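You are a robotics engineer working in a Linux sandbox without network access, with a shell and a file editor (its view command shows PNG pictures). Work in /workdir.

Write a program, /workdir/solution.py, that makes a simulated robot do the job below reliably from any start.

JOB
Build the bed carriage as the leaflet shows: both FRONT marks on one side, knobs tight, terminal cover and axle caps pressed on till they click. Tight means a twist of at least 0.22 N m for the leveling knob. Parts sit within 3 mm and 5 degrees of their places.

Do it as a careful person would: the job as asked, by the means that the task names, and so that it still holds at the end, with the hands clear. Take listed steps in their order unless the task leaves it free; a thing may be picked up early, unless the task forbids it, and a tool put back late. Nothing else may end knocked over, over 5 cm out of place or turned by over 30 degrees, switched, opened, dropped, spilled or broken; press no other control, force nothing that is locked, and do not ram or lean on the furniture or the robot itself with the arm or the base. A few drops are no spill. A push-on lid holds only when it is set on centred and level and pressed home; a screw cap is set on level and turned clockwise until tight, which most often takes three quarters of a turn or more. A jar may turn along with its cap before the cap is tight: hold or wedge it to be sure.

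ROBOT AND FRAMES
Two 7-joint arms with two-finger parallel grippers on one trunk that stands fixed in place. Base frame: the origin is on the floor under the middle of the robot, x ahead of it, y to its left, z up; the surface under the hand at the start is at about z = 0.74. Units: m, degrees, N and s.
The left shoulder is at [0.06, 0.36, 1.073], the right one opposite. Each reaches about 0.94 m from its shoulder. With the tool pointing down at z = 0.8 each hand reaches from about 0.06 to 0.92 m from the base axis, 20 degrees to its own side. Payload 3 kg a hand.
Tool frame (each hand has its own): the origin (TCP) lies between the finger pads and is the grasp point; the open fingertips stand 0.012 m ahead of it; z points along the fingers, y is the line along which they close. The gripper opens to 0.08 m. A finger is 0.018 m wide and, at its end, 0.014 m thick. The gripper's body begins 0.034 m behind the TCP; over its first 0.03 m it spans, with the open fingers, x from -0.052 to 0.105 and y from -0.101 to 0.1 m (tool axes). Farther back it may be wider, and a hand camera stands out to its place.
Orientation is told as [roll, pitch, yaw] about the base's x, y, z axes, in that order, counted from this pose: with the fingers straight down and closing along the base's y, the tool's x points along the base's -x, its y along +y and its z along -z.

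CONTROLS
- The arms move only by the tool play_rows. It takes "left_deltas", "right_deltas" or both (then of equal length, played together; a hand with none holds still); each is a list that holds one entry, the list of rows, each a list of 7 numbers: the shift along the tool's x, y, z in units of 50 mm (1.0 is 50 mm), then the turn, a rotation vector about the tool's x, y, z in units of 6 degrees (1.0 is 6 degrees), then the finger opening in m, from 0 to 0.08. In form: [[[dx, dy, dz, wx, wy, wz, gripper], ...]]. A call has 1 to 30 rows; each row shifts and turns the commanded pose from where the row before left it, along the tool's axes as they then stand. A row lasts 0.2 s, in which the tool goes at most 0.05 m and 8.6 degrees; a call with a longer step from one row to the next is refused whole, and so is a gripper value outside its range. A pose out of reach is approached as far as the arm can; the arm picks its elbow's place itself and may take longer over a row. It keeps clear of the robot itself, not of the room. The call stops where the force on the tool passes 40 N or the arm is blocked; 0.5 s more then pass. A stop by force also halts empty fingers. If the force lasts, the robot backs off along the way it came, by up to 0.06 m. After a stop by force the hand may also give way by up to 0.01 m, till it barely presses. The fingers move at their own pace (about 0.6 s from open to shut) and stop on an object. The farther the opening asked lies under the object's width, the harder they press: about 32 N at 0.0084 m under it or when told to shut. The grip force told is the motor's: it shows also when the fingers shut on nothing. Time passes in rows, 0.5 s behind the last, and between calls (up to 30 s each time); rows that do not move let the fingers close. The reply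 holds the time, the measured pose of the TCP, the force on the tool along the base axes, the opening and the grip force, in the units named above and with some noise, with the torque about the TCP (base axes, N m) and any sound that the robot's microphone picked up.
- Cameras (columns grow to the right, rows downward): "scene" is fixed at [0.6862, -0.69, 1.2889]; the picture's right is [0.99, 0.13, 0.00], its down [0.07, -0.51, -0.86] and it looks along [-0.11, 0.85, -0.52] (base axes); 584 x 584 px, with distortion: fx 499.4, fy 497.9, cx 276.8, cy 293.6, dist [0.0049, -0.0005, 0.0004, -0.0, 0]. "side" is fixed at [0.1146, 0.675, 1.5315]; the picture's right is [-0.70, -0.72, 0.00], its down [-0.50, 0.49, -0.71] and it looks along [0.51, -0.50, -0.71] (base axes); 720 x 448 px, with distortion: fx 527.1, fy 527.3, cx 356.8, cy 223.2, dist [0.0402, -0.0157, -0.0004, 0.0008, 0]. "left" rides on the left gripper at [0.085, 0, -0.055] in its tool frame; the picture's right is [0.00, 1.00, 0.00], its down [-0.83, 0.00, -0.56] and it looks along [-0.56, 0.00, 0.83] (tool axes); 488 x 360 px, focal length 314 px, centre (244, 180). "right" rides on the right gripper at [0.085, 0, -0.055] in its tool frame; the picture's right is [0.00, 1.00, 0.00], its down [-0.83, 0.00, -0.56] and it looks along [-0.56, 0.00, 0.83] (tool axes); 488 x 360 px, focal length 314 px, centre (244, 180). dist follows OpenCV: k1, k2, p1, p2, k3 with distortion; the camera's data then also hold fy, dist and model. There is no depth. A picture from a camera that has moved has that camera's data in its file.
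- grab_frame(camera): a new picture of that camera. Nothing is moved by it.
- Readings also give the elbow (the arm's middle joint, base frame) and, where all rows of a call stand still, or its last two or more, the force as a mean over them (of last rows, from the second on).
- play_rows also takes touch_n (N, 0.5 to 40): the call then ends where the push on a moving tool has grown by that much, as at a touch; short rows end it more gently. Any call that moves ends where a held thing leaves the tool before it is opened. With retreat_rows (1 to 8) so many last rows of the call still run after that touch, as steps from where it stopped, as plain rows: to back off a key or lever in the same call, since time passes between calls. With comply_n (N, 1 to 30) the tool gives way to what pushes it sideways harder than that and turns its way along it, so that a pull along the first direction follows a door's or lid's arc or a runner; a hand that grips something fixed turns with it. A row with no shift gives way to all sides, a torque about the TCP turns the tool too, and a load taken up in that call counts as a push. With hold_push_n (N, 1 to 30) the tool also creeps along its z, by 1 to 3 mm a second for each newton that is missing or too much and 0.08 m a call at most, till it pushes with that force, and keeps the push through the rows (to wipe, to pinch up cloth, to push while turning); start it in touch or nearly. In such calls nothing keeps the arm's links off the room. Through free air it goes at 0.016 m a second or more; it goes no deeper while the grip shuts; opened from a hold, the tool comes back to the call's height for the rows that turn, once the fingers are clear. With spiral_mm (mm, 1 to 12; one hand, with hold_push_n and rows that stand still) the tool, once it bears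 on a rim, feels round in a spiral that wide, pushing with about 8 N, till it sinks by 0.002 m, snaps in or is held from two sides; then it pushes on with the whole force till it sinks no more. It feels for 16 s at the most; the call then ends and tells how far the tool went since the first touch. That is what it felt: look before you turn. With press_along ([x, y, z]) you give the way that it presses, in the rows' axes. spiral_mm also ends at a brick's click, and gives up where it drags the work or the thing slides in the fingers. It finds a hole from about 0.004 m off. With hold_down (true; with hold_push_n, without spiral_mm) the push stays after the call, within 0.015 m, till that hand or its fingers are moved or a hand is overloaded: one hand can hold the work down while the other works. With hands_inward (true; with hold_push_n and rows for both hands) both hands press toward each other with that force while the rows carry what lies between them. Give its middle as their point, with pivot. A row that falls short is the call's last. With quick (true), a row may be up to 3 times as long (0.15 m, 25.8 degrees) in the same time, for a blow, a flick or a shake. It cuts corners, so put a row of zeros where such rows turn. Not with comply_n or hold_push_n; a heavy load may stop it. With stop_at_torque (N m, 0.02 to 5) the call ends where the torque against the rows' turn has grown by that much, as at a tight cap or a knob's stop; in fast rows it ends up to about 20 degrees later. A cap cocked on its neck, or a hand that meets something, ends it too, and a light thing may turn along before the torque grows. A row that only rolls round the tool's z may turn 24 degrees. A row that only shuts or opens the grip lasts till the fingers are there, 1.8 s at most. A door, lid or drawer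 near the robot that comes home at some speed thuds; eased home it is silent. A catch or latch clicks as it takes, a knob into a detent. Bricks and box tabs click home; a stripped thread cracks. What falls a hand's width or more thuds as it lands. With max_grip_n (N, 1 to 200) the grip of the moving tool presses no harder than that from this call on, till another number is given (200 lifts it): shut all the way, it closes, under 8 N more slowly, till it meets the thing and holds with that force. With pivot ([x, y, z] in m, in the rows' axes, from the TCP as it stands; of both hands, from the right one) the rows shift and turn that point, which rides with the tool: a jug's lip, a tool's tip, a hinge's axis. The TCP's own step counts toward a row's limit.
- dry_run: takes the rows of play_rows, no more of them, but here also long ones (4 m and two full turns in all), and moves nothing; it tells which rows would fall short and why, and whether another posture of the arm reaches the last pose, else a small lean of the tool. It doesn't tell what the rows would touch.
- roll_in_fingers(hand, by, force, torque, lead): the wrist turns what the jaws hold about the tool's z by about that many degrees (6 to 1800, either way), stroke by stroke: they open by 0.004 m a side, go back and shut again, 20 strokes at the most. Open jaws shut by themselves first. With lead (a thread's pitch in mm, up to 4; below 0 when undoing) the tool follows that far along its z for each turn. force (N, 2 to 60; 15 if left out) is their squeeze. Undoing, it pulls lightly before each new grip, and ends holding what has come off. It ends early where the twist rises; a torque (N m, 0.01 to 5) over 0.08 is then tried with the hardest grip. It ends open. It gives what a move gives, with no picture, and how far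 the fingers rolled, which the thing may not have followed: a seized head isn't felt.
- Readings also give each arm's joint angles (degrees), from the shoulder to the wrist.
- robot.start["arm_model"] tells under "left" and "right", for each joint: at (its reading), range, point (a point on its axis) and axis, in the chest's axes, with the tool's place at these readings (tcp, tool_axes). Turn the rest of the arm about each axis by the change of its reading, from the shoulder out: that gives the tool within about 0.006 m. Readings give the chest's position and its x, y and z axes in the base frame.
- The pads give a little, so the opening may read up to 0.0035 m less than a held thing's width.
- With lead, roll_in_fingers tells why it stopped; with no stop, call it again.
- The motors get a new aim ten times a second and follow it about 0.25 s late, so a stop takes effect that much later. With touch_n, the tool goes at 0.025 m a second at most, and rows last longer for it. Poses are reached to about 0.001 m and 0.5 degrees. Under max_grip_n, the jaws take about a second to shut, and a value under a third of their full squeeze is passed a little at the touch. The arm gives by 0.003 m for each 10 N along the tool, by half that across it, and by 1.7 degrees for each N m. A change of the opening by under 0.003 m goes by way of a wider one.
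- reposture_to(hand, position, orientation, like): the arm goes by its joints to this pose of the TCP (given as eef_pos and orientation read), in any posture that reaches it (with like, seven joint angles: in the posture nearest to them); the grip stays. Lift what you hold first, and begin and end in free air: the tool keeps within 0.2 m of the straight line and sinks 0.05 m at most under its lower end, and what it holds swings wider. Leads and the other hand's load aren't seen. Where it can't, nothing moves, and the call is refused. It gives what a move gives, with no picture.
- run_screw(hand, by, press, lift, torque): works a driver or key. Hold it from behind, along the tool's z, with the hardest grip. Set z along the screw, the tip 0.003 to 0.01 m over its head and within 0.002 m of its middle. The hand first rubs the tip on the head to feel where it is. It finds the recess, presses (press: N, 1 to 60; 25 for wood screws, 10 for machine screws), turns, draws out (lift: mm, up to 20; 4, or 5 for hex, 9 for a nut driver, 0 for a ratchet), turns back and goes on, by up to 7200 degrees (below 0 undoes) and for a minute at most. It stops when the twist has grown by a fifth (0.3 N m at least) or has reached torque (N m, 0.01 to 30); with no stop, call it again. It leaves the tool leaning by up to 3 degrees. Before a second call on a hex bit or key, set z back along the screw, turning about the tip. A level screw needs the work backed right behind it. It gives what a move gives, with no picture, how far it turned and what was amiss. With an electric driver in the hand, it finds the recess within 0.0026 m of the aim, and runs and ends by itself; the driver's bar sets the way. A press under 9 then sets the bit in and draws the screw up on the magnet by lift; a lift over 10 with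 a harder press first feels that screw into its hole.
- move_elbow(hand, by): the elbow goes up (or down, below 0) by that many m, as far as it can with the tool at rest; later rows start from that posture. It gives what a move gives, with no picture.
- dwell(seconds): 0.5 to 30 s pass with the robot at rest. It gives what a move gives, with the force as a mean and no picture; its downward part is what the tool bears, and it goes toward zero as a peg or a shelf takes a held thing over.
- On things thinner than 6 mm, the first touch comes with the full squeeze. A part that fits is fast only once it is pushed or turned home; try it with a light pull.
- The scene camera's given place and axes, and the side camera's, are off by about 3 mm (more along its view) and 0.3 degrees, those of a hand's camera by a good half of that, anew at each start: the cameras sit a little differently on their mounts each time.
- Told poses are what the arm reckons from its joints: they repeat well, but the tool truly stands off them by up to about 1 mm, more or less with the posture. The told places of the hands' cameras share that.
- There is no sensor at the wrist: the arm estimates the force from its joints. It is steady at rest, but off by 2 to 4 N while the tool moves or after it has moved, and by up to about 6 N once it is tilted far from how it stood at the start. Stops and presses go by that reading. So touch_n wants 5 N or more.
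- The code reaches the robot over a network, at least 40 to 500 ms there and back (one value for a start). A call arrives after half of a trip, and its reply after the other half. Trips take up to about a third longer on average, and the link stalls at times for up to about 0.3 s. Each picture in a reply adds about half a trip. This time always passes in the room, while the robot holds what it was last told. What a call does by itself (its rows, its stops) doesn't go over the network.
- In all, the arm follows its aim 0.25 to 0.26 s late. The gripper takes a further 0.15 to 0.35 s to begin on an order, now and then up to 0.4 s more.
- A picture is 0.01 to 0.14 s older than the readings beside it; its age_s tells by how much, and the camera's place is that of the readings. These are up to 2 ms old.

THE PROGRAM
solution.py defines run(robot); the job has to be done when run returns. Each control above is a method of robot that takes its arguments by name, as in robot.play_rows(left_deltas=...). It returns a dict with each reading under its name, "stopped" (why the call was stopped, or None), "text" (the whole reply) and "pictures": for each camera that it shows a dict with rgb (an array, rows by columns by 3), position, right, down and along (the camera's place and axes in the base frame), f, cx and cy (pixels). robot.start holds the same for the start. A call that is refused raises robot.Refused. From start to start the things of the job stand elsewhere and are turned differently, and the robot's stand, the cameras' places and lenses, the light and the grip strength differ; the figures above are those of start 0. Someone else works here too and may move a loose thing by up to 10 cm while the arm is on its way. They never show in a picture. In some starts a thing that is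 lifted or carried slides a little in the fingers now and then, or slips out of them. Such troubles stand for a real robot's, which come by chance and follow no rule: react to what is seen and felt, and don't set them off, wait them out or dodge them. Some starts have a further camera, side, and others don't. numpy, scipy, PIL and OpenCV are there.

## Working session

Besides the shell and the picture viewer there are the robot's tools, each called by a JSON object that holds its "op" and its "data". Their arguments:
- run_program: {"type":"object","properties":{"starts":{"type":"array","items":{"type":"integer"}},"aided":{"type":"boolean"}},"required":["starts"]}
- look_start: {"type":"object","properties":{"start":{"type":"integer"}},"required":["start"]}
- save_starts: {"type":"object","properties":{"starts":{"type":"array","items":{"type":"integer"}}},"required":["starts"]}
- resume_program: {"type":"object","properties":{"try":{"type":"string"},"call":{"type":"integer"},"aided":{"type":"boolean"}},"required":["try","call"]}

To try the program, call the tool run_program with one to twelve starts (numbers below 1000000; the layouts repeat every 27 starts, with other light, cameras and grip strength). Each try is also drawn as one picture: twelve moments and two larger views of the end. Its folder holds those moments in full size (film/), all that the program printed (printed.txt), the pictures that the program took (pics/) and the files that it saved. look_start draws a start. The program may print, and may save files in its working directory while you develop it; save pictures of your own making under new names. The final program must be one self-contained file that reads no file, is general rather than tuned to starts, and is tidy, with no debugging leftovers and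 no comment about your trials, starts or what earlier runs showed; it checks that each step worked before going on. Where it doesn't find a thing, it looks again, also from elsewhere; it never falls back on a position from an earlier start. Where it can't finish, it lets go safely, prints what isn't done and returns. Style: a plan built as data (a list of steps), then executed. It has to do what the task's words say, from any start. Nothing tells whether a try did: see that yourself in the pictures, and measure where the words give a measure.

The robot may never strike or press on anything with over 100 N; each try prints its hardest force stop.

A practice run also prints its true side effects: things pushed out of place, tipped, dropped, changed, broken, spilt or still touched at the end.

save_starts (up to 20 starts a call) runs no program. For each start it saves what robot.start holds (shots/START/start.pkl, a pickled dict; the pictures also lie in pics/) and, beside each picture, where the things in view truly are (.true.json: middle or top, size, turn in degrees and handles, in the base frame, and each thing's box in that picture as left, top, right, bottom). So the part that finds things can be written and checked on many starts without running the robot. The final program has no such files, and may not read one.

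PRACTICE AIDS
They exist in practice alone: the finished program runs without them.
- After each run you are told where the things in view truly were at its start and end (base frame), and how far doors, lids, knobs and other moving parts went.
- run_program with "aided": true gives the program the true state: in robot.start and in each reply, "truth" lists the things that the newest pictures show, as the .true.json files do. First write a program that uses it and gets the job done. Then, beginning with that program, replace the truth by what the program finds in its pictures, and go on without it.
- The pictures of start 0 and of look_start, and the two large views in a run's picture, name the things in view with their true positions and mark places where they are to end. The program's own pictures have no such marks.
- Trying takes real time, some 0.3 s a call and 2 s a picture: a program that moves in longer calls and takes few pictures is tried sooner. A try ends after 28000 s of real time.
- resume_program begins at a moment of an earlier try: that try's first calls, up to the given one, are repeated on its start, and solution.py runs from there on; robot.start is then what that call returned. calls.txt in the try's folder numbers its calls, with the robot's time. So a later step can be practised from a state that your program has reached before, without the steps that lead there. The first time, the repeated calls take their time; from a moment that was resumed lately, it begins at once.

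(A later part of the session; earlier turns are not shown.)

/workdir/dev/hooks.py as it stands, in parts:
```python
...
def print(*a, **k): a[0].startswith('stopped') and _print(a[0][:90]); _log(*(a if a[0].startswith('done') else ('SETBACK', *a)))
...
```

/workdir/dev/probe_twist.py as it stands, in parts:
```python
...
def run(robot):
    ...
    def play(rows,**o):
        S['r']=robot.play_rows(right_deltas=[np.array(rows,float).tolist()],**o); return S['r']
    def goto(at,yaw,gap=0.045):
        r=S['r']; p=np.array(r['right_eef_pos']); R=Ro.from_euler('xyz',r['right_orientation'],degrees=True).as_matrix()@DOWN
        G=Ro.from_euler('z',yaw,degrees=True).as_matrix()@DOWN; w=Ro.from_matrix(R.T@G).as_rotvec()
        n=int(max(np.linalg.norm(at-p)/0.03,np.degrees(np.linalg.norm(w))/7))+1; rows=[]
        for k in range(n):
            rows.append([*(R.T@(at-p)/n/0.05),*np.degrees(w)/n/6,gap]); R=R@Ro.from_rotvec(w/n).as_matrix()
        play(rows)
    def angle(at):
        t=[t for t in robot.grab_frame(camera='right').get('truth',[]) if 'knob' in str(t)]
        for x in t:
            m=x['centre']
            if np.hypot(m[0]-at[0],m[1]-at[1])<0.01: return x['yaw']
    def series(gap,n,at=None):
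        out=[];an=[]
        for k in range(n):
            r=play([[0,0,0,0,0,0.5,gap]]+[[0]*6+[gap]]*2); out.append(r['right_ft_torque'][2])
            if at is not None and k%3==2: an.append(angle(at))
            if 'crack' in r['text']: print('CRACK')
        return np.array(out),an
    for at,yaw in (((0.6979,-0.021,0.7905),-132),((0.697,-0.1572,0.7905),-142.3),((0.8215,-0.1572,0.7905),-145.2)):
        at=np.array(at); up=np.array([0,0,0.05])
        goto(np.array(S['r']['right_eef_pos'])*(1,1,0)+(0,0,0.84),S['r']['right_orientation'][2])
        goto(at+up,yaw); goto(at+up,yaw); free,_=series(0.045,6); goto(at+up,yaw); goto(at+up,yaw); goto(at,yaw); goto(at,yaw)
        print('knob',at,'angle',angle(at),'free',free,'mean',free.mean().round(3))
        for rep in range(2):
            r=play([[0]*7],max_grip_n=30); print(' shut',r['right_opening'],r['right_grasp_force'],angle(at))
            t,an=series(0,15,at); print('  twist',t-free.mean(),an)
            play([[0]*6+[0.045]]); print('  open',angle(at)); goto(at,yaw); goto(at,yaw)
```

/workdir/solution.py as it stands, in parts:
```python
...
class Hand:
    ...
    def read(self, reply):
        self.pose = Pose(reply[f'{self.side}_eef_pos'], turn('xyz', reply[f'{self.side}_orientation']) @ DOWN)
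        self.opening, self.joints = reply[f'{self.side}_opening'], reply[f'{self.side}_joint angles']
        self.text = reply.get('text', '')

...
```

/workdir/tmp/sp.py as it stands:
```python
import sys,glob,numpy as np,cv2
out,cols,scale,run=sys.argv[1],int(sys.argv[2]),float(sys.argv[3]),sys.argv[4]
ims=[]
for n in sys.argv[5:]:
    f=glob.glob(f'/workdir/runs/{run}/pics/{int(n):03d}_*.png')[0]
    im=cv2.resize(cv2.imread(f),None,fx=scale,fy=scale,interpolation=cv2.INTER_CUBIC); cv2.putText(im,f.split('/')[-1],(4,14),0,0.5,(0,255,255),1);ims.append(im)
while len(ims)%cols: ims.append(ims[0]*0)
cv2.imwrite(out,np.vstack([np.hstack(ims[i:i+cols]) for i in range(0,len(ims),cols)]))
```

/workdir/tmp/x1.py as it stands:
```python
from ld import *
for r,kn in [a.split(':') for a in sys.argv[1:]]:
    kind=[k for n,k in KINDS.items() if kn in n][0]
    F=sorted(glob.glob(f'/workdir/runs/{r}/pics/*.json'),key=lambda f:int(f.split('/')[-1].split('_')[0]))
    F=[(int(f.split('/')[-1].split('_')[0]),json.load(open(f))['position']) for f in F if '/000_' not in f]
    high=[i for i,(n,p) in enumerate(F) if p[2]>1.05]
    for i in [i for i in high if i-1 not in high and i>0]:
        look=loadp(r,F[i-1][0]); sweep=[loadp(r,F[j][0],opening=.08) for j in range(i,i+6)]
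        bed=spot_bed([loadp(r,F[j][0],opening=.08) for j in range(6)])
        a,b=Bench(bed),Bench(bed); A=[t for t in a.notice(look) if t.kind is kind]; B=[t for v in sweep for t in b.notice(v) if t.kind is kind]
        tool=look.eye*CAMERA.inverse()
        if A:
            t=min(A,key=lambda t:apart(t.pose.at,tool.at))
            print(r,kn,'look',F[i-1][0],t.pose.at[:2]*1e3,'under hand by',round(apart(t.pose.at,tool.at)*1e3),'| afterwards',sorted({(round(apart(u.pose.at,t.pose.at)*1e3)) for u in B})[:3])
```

{"op": "resume_program", "data": {"try": "024_start188", "call": 569, "aided": true}}

```text
start 188: the program ran to its end; ended at 1539 s after 198 calls; force stops 0; side effects: none; picture: runs/028_start188/film.png
truly, at the start (base frame, m): silicone spacer middle [0.78, 0.26, 0.749], turned 96.0 degrees; silicone spacer middle [0.658, 0.09, 0.749], turned -117.0 degrees; silicone spacer middle [0.674, 0.357, 0.749], turned 106.0 degrees; silicone spacer middle [0.649, 0.311, 0.749], turned 74.0 degrees; carriage plate middle [0.728, 0.135, 0.772], turned -19.0 degrees; guide wheel middle [0.902, -0.22, 0.745], turned -94.0 degrees; guide wheel middle [0.622, -0.151, 0.745], turned -100.0 degrees; guide wheel middle [0.632, -0.304, 0.745], turned 17.0 degrees; terminal cover middle [0.617, -0.001, 0.747], turned -80.0 degrees; leveling knob middle [0.763, -0.259, 0.747], turned -84.0 degrees; leveling knob middle [0.646, -0.38, 0.747], turned -91.0 degrees; leveling knob middle [0.701, -0.253, 0.747], turned -72.0 degrees; leveling knob middle [0.757, -0.36, 0.747], turned -58.0 degrees; axle cap middle [0.888, -0.176, 0.747], turned -103.0 degrees; axle cap middle [0.858, -0.238, 0.747], turned -155.0 degrees; axle cap middle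 [0.865, -0.332, 0.747], turned -72.0 degrees
truly, at the end (base frame, m): silicone spacer middle [0.822, -0.022, 0.762], turned 94.0 degrees; silicone spacer middle [0.698, -0.022, 0.762], turned -129.0 degrees; silicone spacer middle [0.698, -0.157, 0.762], turned 58.0 degrees; silicone spacer middle [0.822, -0.158, 0.762], turned 23.0 degrees; carriage plate middle [0.76, -0.089, 0.785], turned -90.0 degrees; guide wheel middle [0.902, -0.22, 0.745], turned -94.0 degrees; guide wheel middle [0.622, -0.151, 0.745], turned -100.0 degrees; guide wheel middle [0.632, -0.304, 0.745], turned 17.0 degrees; terminal cover middle [0.829, -0.09, 0.76], turned -90.0 degrees; leveling knob middle [0.822, -0.022, 0.783], turned -106.0 degrees; leveling knob middle [0.698, -0.022, 0.783], turned -118.0 degrees; leveling knob middle [0.698, -0.158, 0.783], turned -141.0 degrees; leveling knob middle [0.822, -0.158, 0.783], turned -21.0 degrees; axle cap middle [0.611, -0.088, 0.747], turned -133.0 degrees; axle cap middle [0.858, -0.238, 0.747], turned -155.0 degrees; axle cap middle [0.865, -0.332, 0.747], turned -72.0 degrees
knob [ 0.7  -0.02  0.79] angle -111.0 free [-0.02 -0.13 -0.06 -0.12 -0.22 -0.07] mean -0.103
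 shut 0.035 32.2 -111.0
  twist [0.33 0.32 0.33 0.27 0.38 0.36 0.14 0.24 0.59 0.35 0.61 0.46 0.35 0.3  0.05] [-112.0, -113.0, -113.0, -115.0, -115.0]
  open -115.0
 shut 0.035 31.7 -115.0
  twist [0.15 0.24 0.26 0.25 0.39 0.54 0.54 0.2  0.22 0.32 0.32 0.29 0.43 0.33 0.21] [-115.0, -116.0, -117.0, -117.0, -118.0]
  open -118.0
knob [ 0.7  -0.16  0.79] angle -134.0 free [ 0.25  0.08  0.01  0.03  0.03 -0.07] mean 0.055
 shut 0.035 31.6 -134.0
  twist [ 0.24  0.03  0.    0.21  0.02  0.08  0.15  0.09  0.38  0.02  0.05 -0.03 -0.    0.09  0.27] [-135.0, -135.0, -136.0, -137.0, -138.0]
  open -138.0
 shut 0.0347 32.3 -138.0
  twist [ 0.28  0.24  0.52  0.15  0.28  0.08 -0.08  0.12  0.14  0.17  0.02  0.17  0.12  0.07  0.05] [-139.0, -139.0, -140.0, -140.0, -141.0]
  open -141.0
knob [ 0.82 -0.16  0.79] angle -14.0 free [-0.2   0.04  0.06  0.07 -0.09  0.13] mean 0.002
 shut 0.035 32.3 -14.0
  twist [0.01 0.36 0.3  0.21 0.38 0.04 0.12 0.26 0.48 0.27 0.23 0.13 0.28 0.33 0.21] [-15.0, -16.0, -17.0, -18.0, -18.0]
  open -18.0
 shut 0.035 31.6 -18.0
  twist [0.17 0.18 0.17 0.06 0.47 0.42 0.28 0.12 0.14 0.32 0.26 0.03 0.31 0.27 0.21] [-19.0, -19.0, -20.0, -21.0, -21.0]
  open -21.0
```

```bash
cd /workdir; cp solution_023_clean.py solution.py; cmp solution.py solution_023_clean.py && echo restored
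```

```text
restored
```

```bash
cd /workdir; python - <<'E'
s=open('dev/probe_twist.py').read()
s=s[:s.index('    def series')]+'''    def series(gap,n,sign,at=None):
        for k in range(n):
            t=[]
            for j in range(4):
                r=play([[0,0,0,0,0,0.5*sign,gap]]); t.append(r['right_ft_torque'][2])
                if 'crack' in r['text']: print('CRACK')
            yield np.mean(t),(angle(at) if at is not None else None)
    for at,yaw in (((0.6979,-0.0213,0.7905),-132),):
        at=np.array(at)
        goto(at,yaw); goto(at,yaw)
        print('free cw',np.array([t for t,_ in series(0.045,3,1)]))
        play([[0,0,0,0,0,3,0.045]]*11)
        print('free ccw',np.array([t for t,_ in series(0.045,2,-1)]))
        goto(at,S['r']['right_orientation'][2])
        r=play([[0]*7],max_grip_n=30); print(' shut',r['right_opening'],r['right_grasp_force'],angle(at),r['right_orientation'])
        print('undo',' '.join(f'{a}:{t:.2f}' for t,a in series(0,17,-1,at)))
        print('tighten',' '.join(f'{a}:{t:.2f}' for t,a in series(0,21,1,at)))
        play([[0]*6+[0.045]]); print('  open',angle(at))
'''
open('dev/probe_ramp.py','w').write(s)
E
cp dev/probe_ramp.py solution.py
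```

```text
(no output)
```

{"op": "resume_program", "data": {"try": "024_start188", "call": 569, "aided": true}}

```text
start 188: the program ran to its end; ended at 1508 s after 218 calls; force stops 0; side effects: none; picture: runs/029_start188/film.png
truly, at the start (base frame, m): silicone spacer middle [0.78, 0.26, 0.749], turned 96.0 degrees; silicone spacer middle [0.658, 0.09, 0.749], turned -117.0 degrees; silicone spacer middle [0.674, 0.357, 0.749], turned 106.0 degrees; silicone spacer middle [0.649, 0.311, 0.749], turned 74.0 degrees; carriage plate middle [0.728, 0.135, 0.772], turned -19.0 degrees; guide wheel middle [0.902, -0.22, 0.745], turned -94.0 degrees; guide wheel middle [0.622, -0.151, 0.745], turned -100.0 degrees; guide wheel middle [0.632, -0.304, 0.745], turned 17.0 degrees; terminal cover middle [0.617, -0.001, 0.747], turned -80.0 degrees; leveling knob middle [0.763, -0.259, 0.747], turned -84.0 degrees; leveling knob middle [0.646, -0.38, 0.747], turned -91.0 degrees; leveling knob middle [0.701, -0.253, 0.747], turned -72.0 degrees; leveling knob middle [0.757, -0.36, 0.747], turned -58.0 degrees; axle cap middle [0.888, -0.176, 0.747], turned -103.0 degrees; axle cap middle [0.858, -0.238, 0.747], turned -155.0 degrees; axle cap middle [0.865, -0.332, 0.747], turned -72.0 degrees
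truly, at the end (base frame, m): silicone spacer middle [0.822, -0.022, 0.762], turned 94.0 degrees; silicone spacer middle [0.698, -0.022, 0.762], turned -129.0 degrees; silicone spacer middle [0.698, -0.158, 0.762], turned 58.0 degrees; silicone spacer middle [0.822, -0.158, 0.762], turned 23.0 degrees; carriage plate middle [0.759, -0.089, 0.785], turned -90.0 degrees; guide wheel middle [0.902, -0.22, 0.745], turned -94.0 degrees; guide wheel middle [0.622, -0.151, 0.745], turned -100.0 degrees; guide wheel middle [0.632, -0.304, 0.745], turned 17.0 degrees; terminal cover middle [0.829, -0.091, 0.76], turned -90.0 degrees; leveling knob middle [0.822, -0.023, 0.783], turned -106.0 degrees; leveling knob middle [0.698, -0.022, 0.783], turned -112.0 degrees; leveling knob middle [0.698, -0.158, 0.783], turned -133.0 degrees; leveling knob middle [0.822, -0.159, 0.783], turned -14.0 degrees; axle cap middle [0.611, -0.088, 0.747], turned -133.0 degrees; axle cap middle [0.858, -0.238, 0.747], turned -155.0 degrees; axle cap middle [0.865, -0.332, 0.747], turned -72.0 degrees
free cw [ 0.04 -0.08  0.02]
free ccw [-0.06 -0.04]
 shut 0.035 31.9 -111.0 [0.0, 0.2, 17.7]
undo -110.0:-0.19 -107.0:-0.19 -101.0:-0.40 -89.0:-0.11 -77.0:-0.14 -65.0:-0.07 -53.0:0.00 -41.0:-0.06 -29.0:0.01 -17.0:-0.02 -5.0:-0.03 7.0:0.00 19.0:-0.09 31.0:-0.03 43.0:0.02 55.0:-0.06 67.0:-0.00
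tighten 55.0:0.04 43.0:-0.03 32.0:-0.12 19.0:0.01 7.0:0.03 -5.0:0.05 -17.0:0.02 -28.0:-0.02 -40.0:0.01 -53.0:-0.04 -64.0:0.04 -76.0:0.02 -88.0:0.14 -97.0:0.33 -106.0:0.39 -107.0:0.23 -108.0:0.32 -109.0:0.28 -110.0:0.22 -111.0:0.41 -112.0:0.20
  open -112.0
```

```bash
cd /workdir; cp solution_023_clean.py solution.py; cmp solution.py solution_023_clean.py && echo restored
```

```text
restored
```

```bash
cd /workdir; cmp solution.py solution_023_clean.py && echo clean_in_place; python - <<'E'
s=open('dev/probe_ramp.py').read()
s=s.replace("(((0.6979,-0.0213,0.7905),-132),)","(((0.6975,-0.1573,0.7905),-142.3),((0.8216,-0.1573,0.7905),-145.2))")
s=s.replace("        goto(at,yaw); goto(at,yaw)\n        print('free cw'","        goto(np.array(S['r']['right_eef_pos'])*(1,1,0)+(0,0,0.84),S['r']['right_orientation'][2])\n        goto(at+(0,0,0.05),yaw); goto(at+(0,0,0.05),yaw); goto(at,yaw); goto(at,yaw)\n        print('free cw'")
s=s.replace("play([[0,0,0,0,0,3,0.045]]*11)","play([[0,0,0,0,0,3,0.045]]*6)").replace("series(0,17,-1,at)","series(0,10,-1,at)").replace("series(0,21,1,at)","series(0,12,1,at)")
open('dev/probe_ramp3.py','w').write(s)
E
python -m py_compile dev/probe_ramp3.py && cp dev/probe_ramp3.py solution.py; tail -16 solution.py
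```

```text
clean_in_place
            for j in range(4):
                r=play([[0,0,0,0,0,0.5*sign,gap]]); t.append(r['right_ft_torque'][2])
                if 'crack' in r['text']: print('CRACK')
            yield np.mean(t),(angle(at) if at is not None else None)
    for at,yaw in (((0.6975,-0.1573,0.7905),-142.3),((0.8216,-0.1573,0.7905),-145.2)):
        at=np.array(at)
        goto(np.array(S['r']['right_eef_pos'])*(1,1,0)+(0,0,0.84),S['r']['right_orientation'][2])
        goto(at+(0,0,0.05),yaw); goto(at+(0,0,0.05),yaw); goto(at,yaw); goto(at,yaw)
        print('free cw',np.array([t for t,_ in series(0.045,3,1)]))
        play([[0,0,0,0,0,3,0.045]]*6)
        print('free ccw',np.array([t for t,_ in series(0.045,2,-1)]))
        goto(at,S['r']['right_orientation'][2])
        r=play([[0]*7],max_grip_n=30); print(' shut',r['right_opening'],r['right_grasp_force'],angle(at),r['right_orientation'])
        print('undo',' '.join(f'{a}:{t:.2f}' for t,a in series(0,10,-1,at)))
        print('tighten',' '.join(f'{a}:{t:.2f}' for t,a in series(0,12,1,at)))
        play([[0]*6+[0.045]]); print('  open',angle(at))
```

{"op": "resume_program", "data": {"try": "024_start188", "call": 569, "aided": true}}

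```text
start 188: the program ran to its end; ended at 1584 s after 282 calls; force stops 0; side effects: none; picture: runs/030_start188/film.png
truly, at the start (base frame, m): silicone spacer middle [0.78, 0.26, 0.749], turned 96.0 degrees; silicone spacer middle [0.658, 0.09, 0.749], turned -117.0 degrees; silicone spacer middle [0.674, 0.357, 0.749], turned 106.0 degrees; silicone spacer middle [0.649, 0.311, 0.749], turned 74.0 degrees; carriage plate middle [0.728, 0.135, 0.772], turned -19.0 degrees; guide wheel middle [0.902, -0.22, 0.745], turned -94.0 degrees; guide wheel middle [0.622, -0.151, 0.745], turned -100.0 degrees; guide wheel middle [0.632, -0.304, 0.745], turned 17.0 degrees; terminal cover middle [0.617, -0.001, 0.747], turned -80.0 degrees; leveling knob middle [0.763, -0.259, 0.747], turned -84.0 degrees; leveling knob middle [0.646, -0.38, 0.747], turned -91.0 degrees; leveling knob middle [0.701, -0.253, 0.747], turned -72.0 degrees; leveling knob middle [0.757, -0.36, 0.747], turned -58.0 degrees; axle cap middle [0.888, -0.176, 0.747], turned -103.0 degrees; axle cap middle [0.858, -0.238, 0.747], turned -155.0 degrees; axle cap middle [0.865, -0.332, 0.747], turned -72.0 degrees
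truly, at the end (base frame, m): silicone spacer middle [0.698, -0.022, 0.762], turned -129.0 degrees; silicone spacer middle [0.698, -0.157, 0.762], turned 58.0 degrees; silicone spacer middle [0.822, -0.158, 0.762], turned 23.0 degrees; carriage plate middle [0.759, -0.089, 0.785], turned -90.0 degrees; guide wheel middle [0.902, -0.22, 0.745], turned -94.0 degrees; guide wheel middle [0.622, -0.151, 0.745], turned -100.0 degrees; guide wheel middle [0.632, -0.304, 0.745], turned 17.0 degrees; terminal cover middle [0.829, -0.09, 0.76], turned -90.0 degrees; leveling knob middle [0.822, -0.022, 0.783], turned -106.0 degrees; leveling knob middle [0.698, -0.022, 0.783], turned -111.0 degrees; leveling knob middle [0.698, -0.158, 0.783], turned -133.0 degrees; leveling knob middle [0.822, -0.158, 0.783], turned -16.0 degrees; axle cap middle [0.611, -0.088, 0.747], turned -133.0 degrees; axle cap middle [0.858, -0.238, 0.747], turned -155.0 degrees; axle cap middle [0.865, -0.332, 0.747], turned -72.0 degrees; heated bed middle [0.76, -0.09, 0.768], turned -90.0 degrees
free cw [-0.03 -0.04 -0.07]
free ccw [ 0.1  -0.04]
 shut 0.0354 31.3 -133.0 [0.0, 0.0, 97.8]
undo -132.0:-0.19 -126.0:-0.29 -115.0:-0.22 -103.0:-0.15 -91.0:-0.01 -78.0:-0.02 -66.0:-0.05 -54.0:-0.03 -42.0:0.01 -30.0:-0.15
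tighten -42.0:0.03 -53.0:0.05 -65.0:-0.11 -77.0:-0.08 -89.0:0.07 -101.0:0.02 -112.0:0.14 -122.0:0.29 -129.0:0.22 -131.0:0.32 -132.0:0.28 -133.0:0.22
  open -133.0
free cw [-0.03  0.04 -0.03]
free ccw [ 0.   -0.03]
 shut 0.0347 32.0 -14.0 [-0.2, -0.1, 94.7]
undo -11.0:-0.20 1.0:-0.15 13.0:-0.07 25.0:0.01 37.0:0.02 49.0:-0.05 61.0:-0.03 73.0:-0.03 85.0:0.02 97.0:0.03
tighten 85.0:-0.06 73.0:-0.04 61.0:0.09 49.0:-0.06 37.0:0.02 25.0:0.04 13.0:0.07 2.0:0.11 -7.0:0.29 -14.0:0.42 -15.0:0.31 -16.0:0.26
  open -16.0
```

```bash
cd /workdir; cp solution_023_clean.py solution.py; cmp solution.py solution_023_clean.py && echo restored
```

```text
restored
```

```bash
cd /workdir; grep -v '^done' runs/024_start{165,173,178,182}/printed.txt | cut -c1-170; echo; for r in runs/023_start* runs/024_start*; do echo -n "$(grep -c '^done' $r/printed.txt) "; done; echo; cat runs/023_start*/printed.txt runs/024_start*/printed.txt | grep -v '^done' | sed 's/.*: //' | sort | uniq -c; ls runs/024_start182/film; grep -c 'done: mount the silicone spacer' runs/024_start182/printed.txt
```

```text
runs/024_start165/printed.txt:mount the guide wheel at (-27, 20): the fingers did not shut on the guide wheel
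runs/024_start173/printed.txt:mount the leveling knob at (62, 68): the fingers did not shut on the leveling knob
runs/024_start178/printed.txt:mount the terminal cover at (69, 0): the fingers did not shut on the terminal cover
runs/024_start178/printed.txt:mount the silicone spacer at (-62, -68): the fingers did not shut on the silicone spacer
runs/024_start182/printed.txt:mount the terminal cover at (69, 0): the terminal cover left the fingers
runs/024_start182/printed.txt:mount the silicone spacer at (62, 68): the fingers did not shut on the silicone spacer
runs/024_start182/printed.txt:mount the leveling knob at (62, -68): the leveling knob left the fingers

24 24 24 24 24 24 24 24 24 24 24 24 24 24 24 24 24 24 24 24 24 24 24 24 
      2 the fingers did not shut on the guide wheel
      2 the fingers did not shut on the leveling knob
      3 the fingers did not shut on the silicone spacer
      3 the fingers did not shut on the terminal cover
      3 the guide wheel left the fingers
      1 the knob did not get tight
      4 the leveling knob left the fingers
      1 the silicone spacer left the fingers
      1 the terminal cover left the fingers
00_0s.png
01_42s.png
02_81s.png
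03_119s.png
04_180s.png
05_254s.png
06_367s.png
07_507s.png
08_712s.png
09_837s.png
10_987s.png
11_1138s.png
4
```

View /workdir/runs/024_start182/film.png

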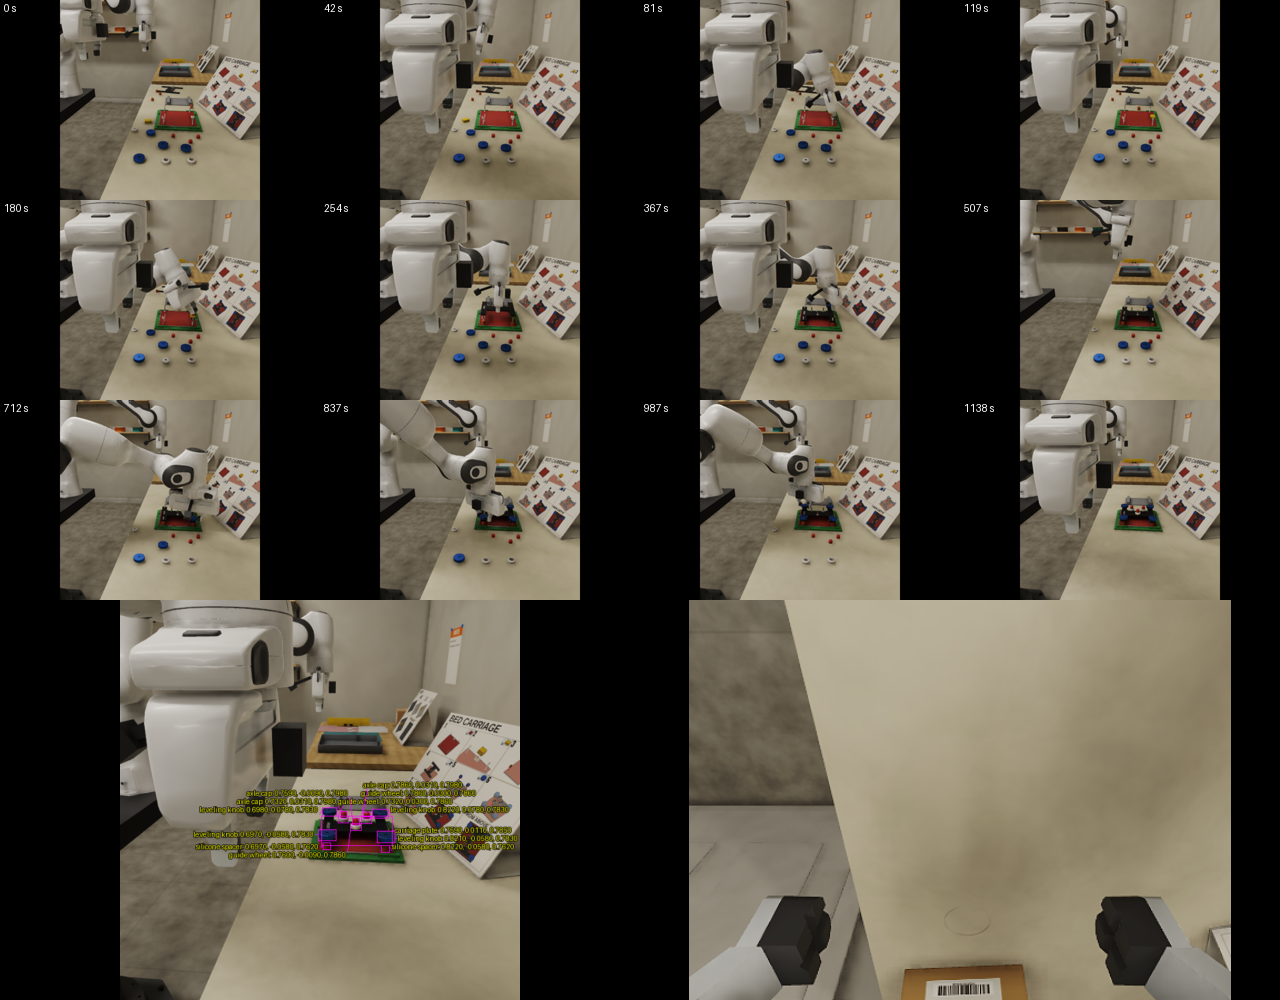

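```bash
cd /workdir; ns=$(ls runs/024_start182/pics | grep png | grep -v '^000' | sort -n | cut -d_ -f1); awk '/grab_frame/{n++; if ($2>190 && $2<262) printf "%d(%ss) ", n,$2}' runs/024_start182/calls.txt; echo; idx=$(awk '/grab_frame/{n++; if ($2>190 && $2<262) print n}' runs/024_start182/calls.txt); sel=""; for i in $idx; do sel="$sel $(echo "$ns" | sed -n "${i}p")"; done; echo $sel; python tmp/sp.py tmp/s182.png 4 0.7 024_start182 $sel; cd tmp; python x1.py 024_start165:wheel 024_start173:knob 024_start178:cover 024_start178:spacer 024_start182:spacer 2>&1 | cut -c1-150 | head -20
```

```text
35(191.0s) 36(196.6s) 37(205.9s) 38(213.3s) 39(216.5s) 40(226.9s) 41(239.5s) 42(243.6s) 43(255.1s) 44(261.3s) 
137 139 146 151 153 160 166 168 175 179
024_start165 wheel look 463 [ 862.  -216.6] under hand by 1 | afterwards [70, 283]
024_start173 knob look 127 [646.  -48.7] under hand by 5 | afterwards [58, 71, 125]
024_start178 cover look 20 [700.2 151.6] under hand by 4 | afterwards [2]
024_start178 spacer look 106 [580.5  49.1] under hand by 2 | afterwards [82, 253, 272]
024_start182 spacer look 75 [839.4 169.3] under hand by 3 | afterwards [75, 245, 287]
```

View /workdir/tmp/s182.png

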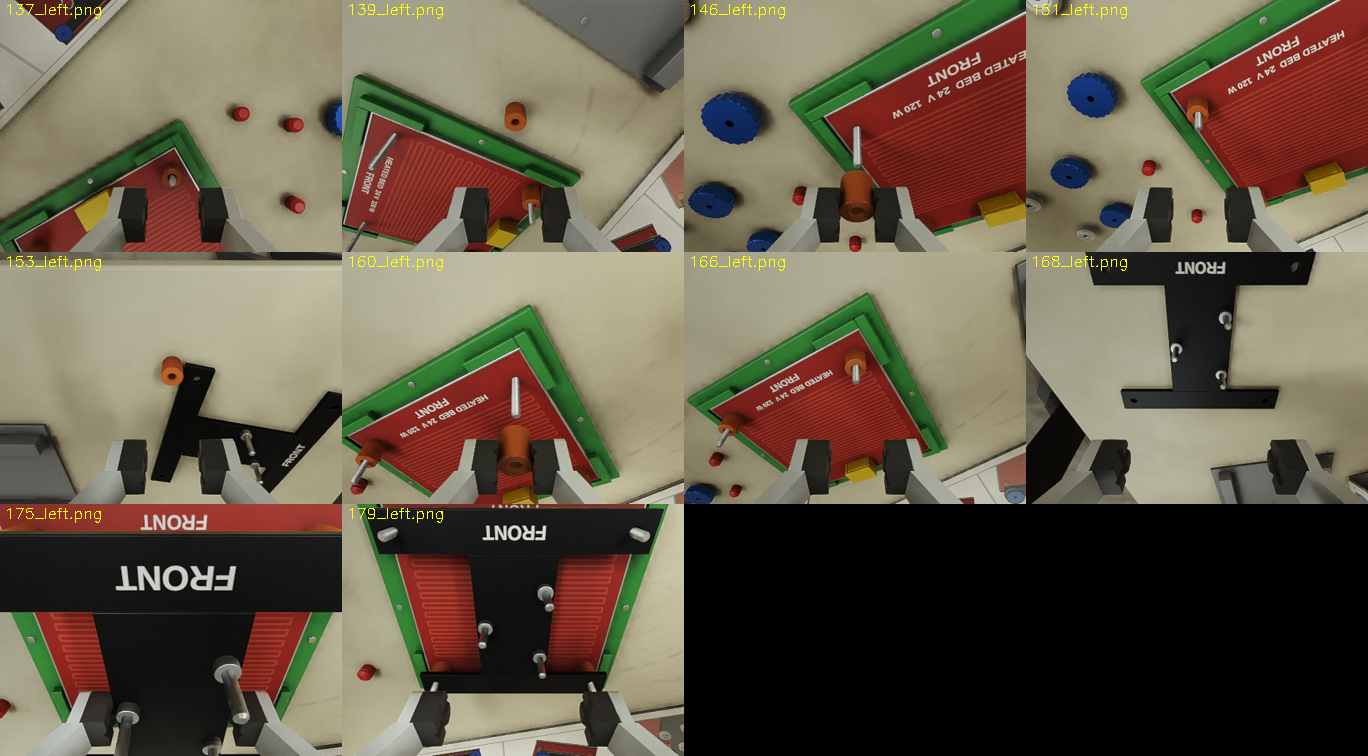

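```bash
cd /workdir; ns=$(ls runs/024_start178/pics | grep png | grep -v '^000' | sort -n | cut -d_ -f1 | sed -n '6,17p'); echo $ns; python tmp/sp.py tmp/c178.png 4 0.7 024_start178 $ns; sed -n '16,32p' runs/024_start178/calls.txt | tr '\n' '|'; grep -n "did not shut on the {" -B8 src/e_job.py | cut -c1-150; cmp solution.py solution_023_clean.py && echo clean_in_place
```

```text
016 020 029 032 034 038 040 042 047 049 052 055
16 23.6 s play_rows|17 23.7 s grab_frame|18 25.9 s play_rows|19 28.3 s play_rows|20 30.8 s play_rows|21 32.0 s play_rows|22 33.2 s play_rows|23 36.1 s play_rows|24 36.2 s grab_frame|25 37.6 s play_rows|26 37.6 s grab_frame|27 39.0 s play_rows|28 39.1 s grab_frame|29 40.1 s play_rows|30 42.9 s play_rows|31 42.9 s grab_frame|32 45.1 s play_rows|143-            return False
144-        thing.known = False
145-        self.travel(hand, start.shifted((0.04 + extra / 3) * UP))
146-        if hand.feel([start], 8, 5 * MM) and hand.pose.at[2] > start.at[2] + 1.5 * MM:
147-            raise Setback(f'the hand met something on its way to the {kind.name}')
148-        hand.shut(kind.squeeze if kind is PLATE else GENTLE)
149-        narrowest = transfer.width if transfer.tidy else kind.thickness
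150-        if not narrowest - 4 * MM < hand.opening < transfer.width + 1.5 * MM:
151:            raise Setback(f'the fingers did not shut on the {kind.name}')
clean_in_place
```

View /workdir/tmp/c178.png

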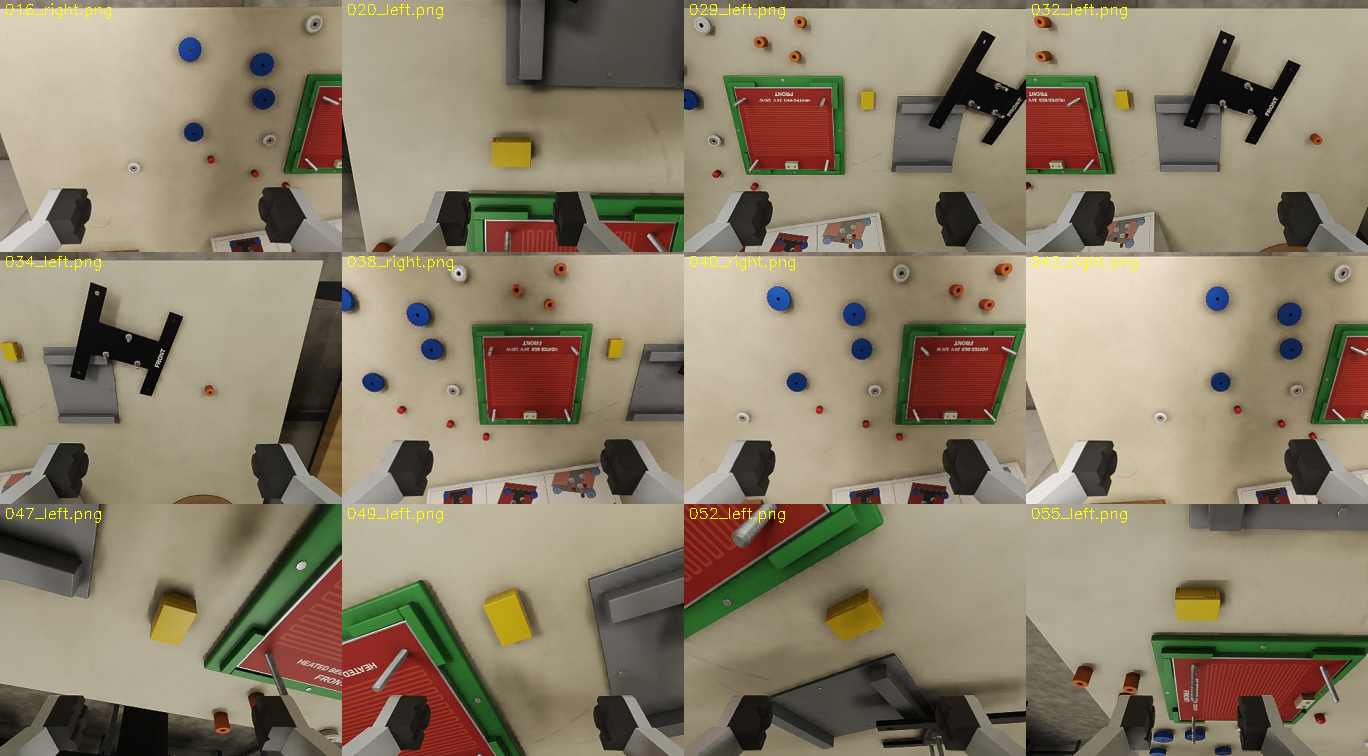

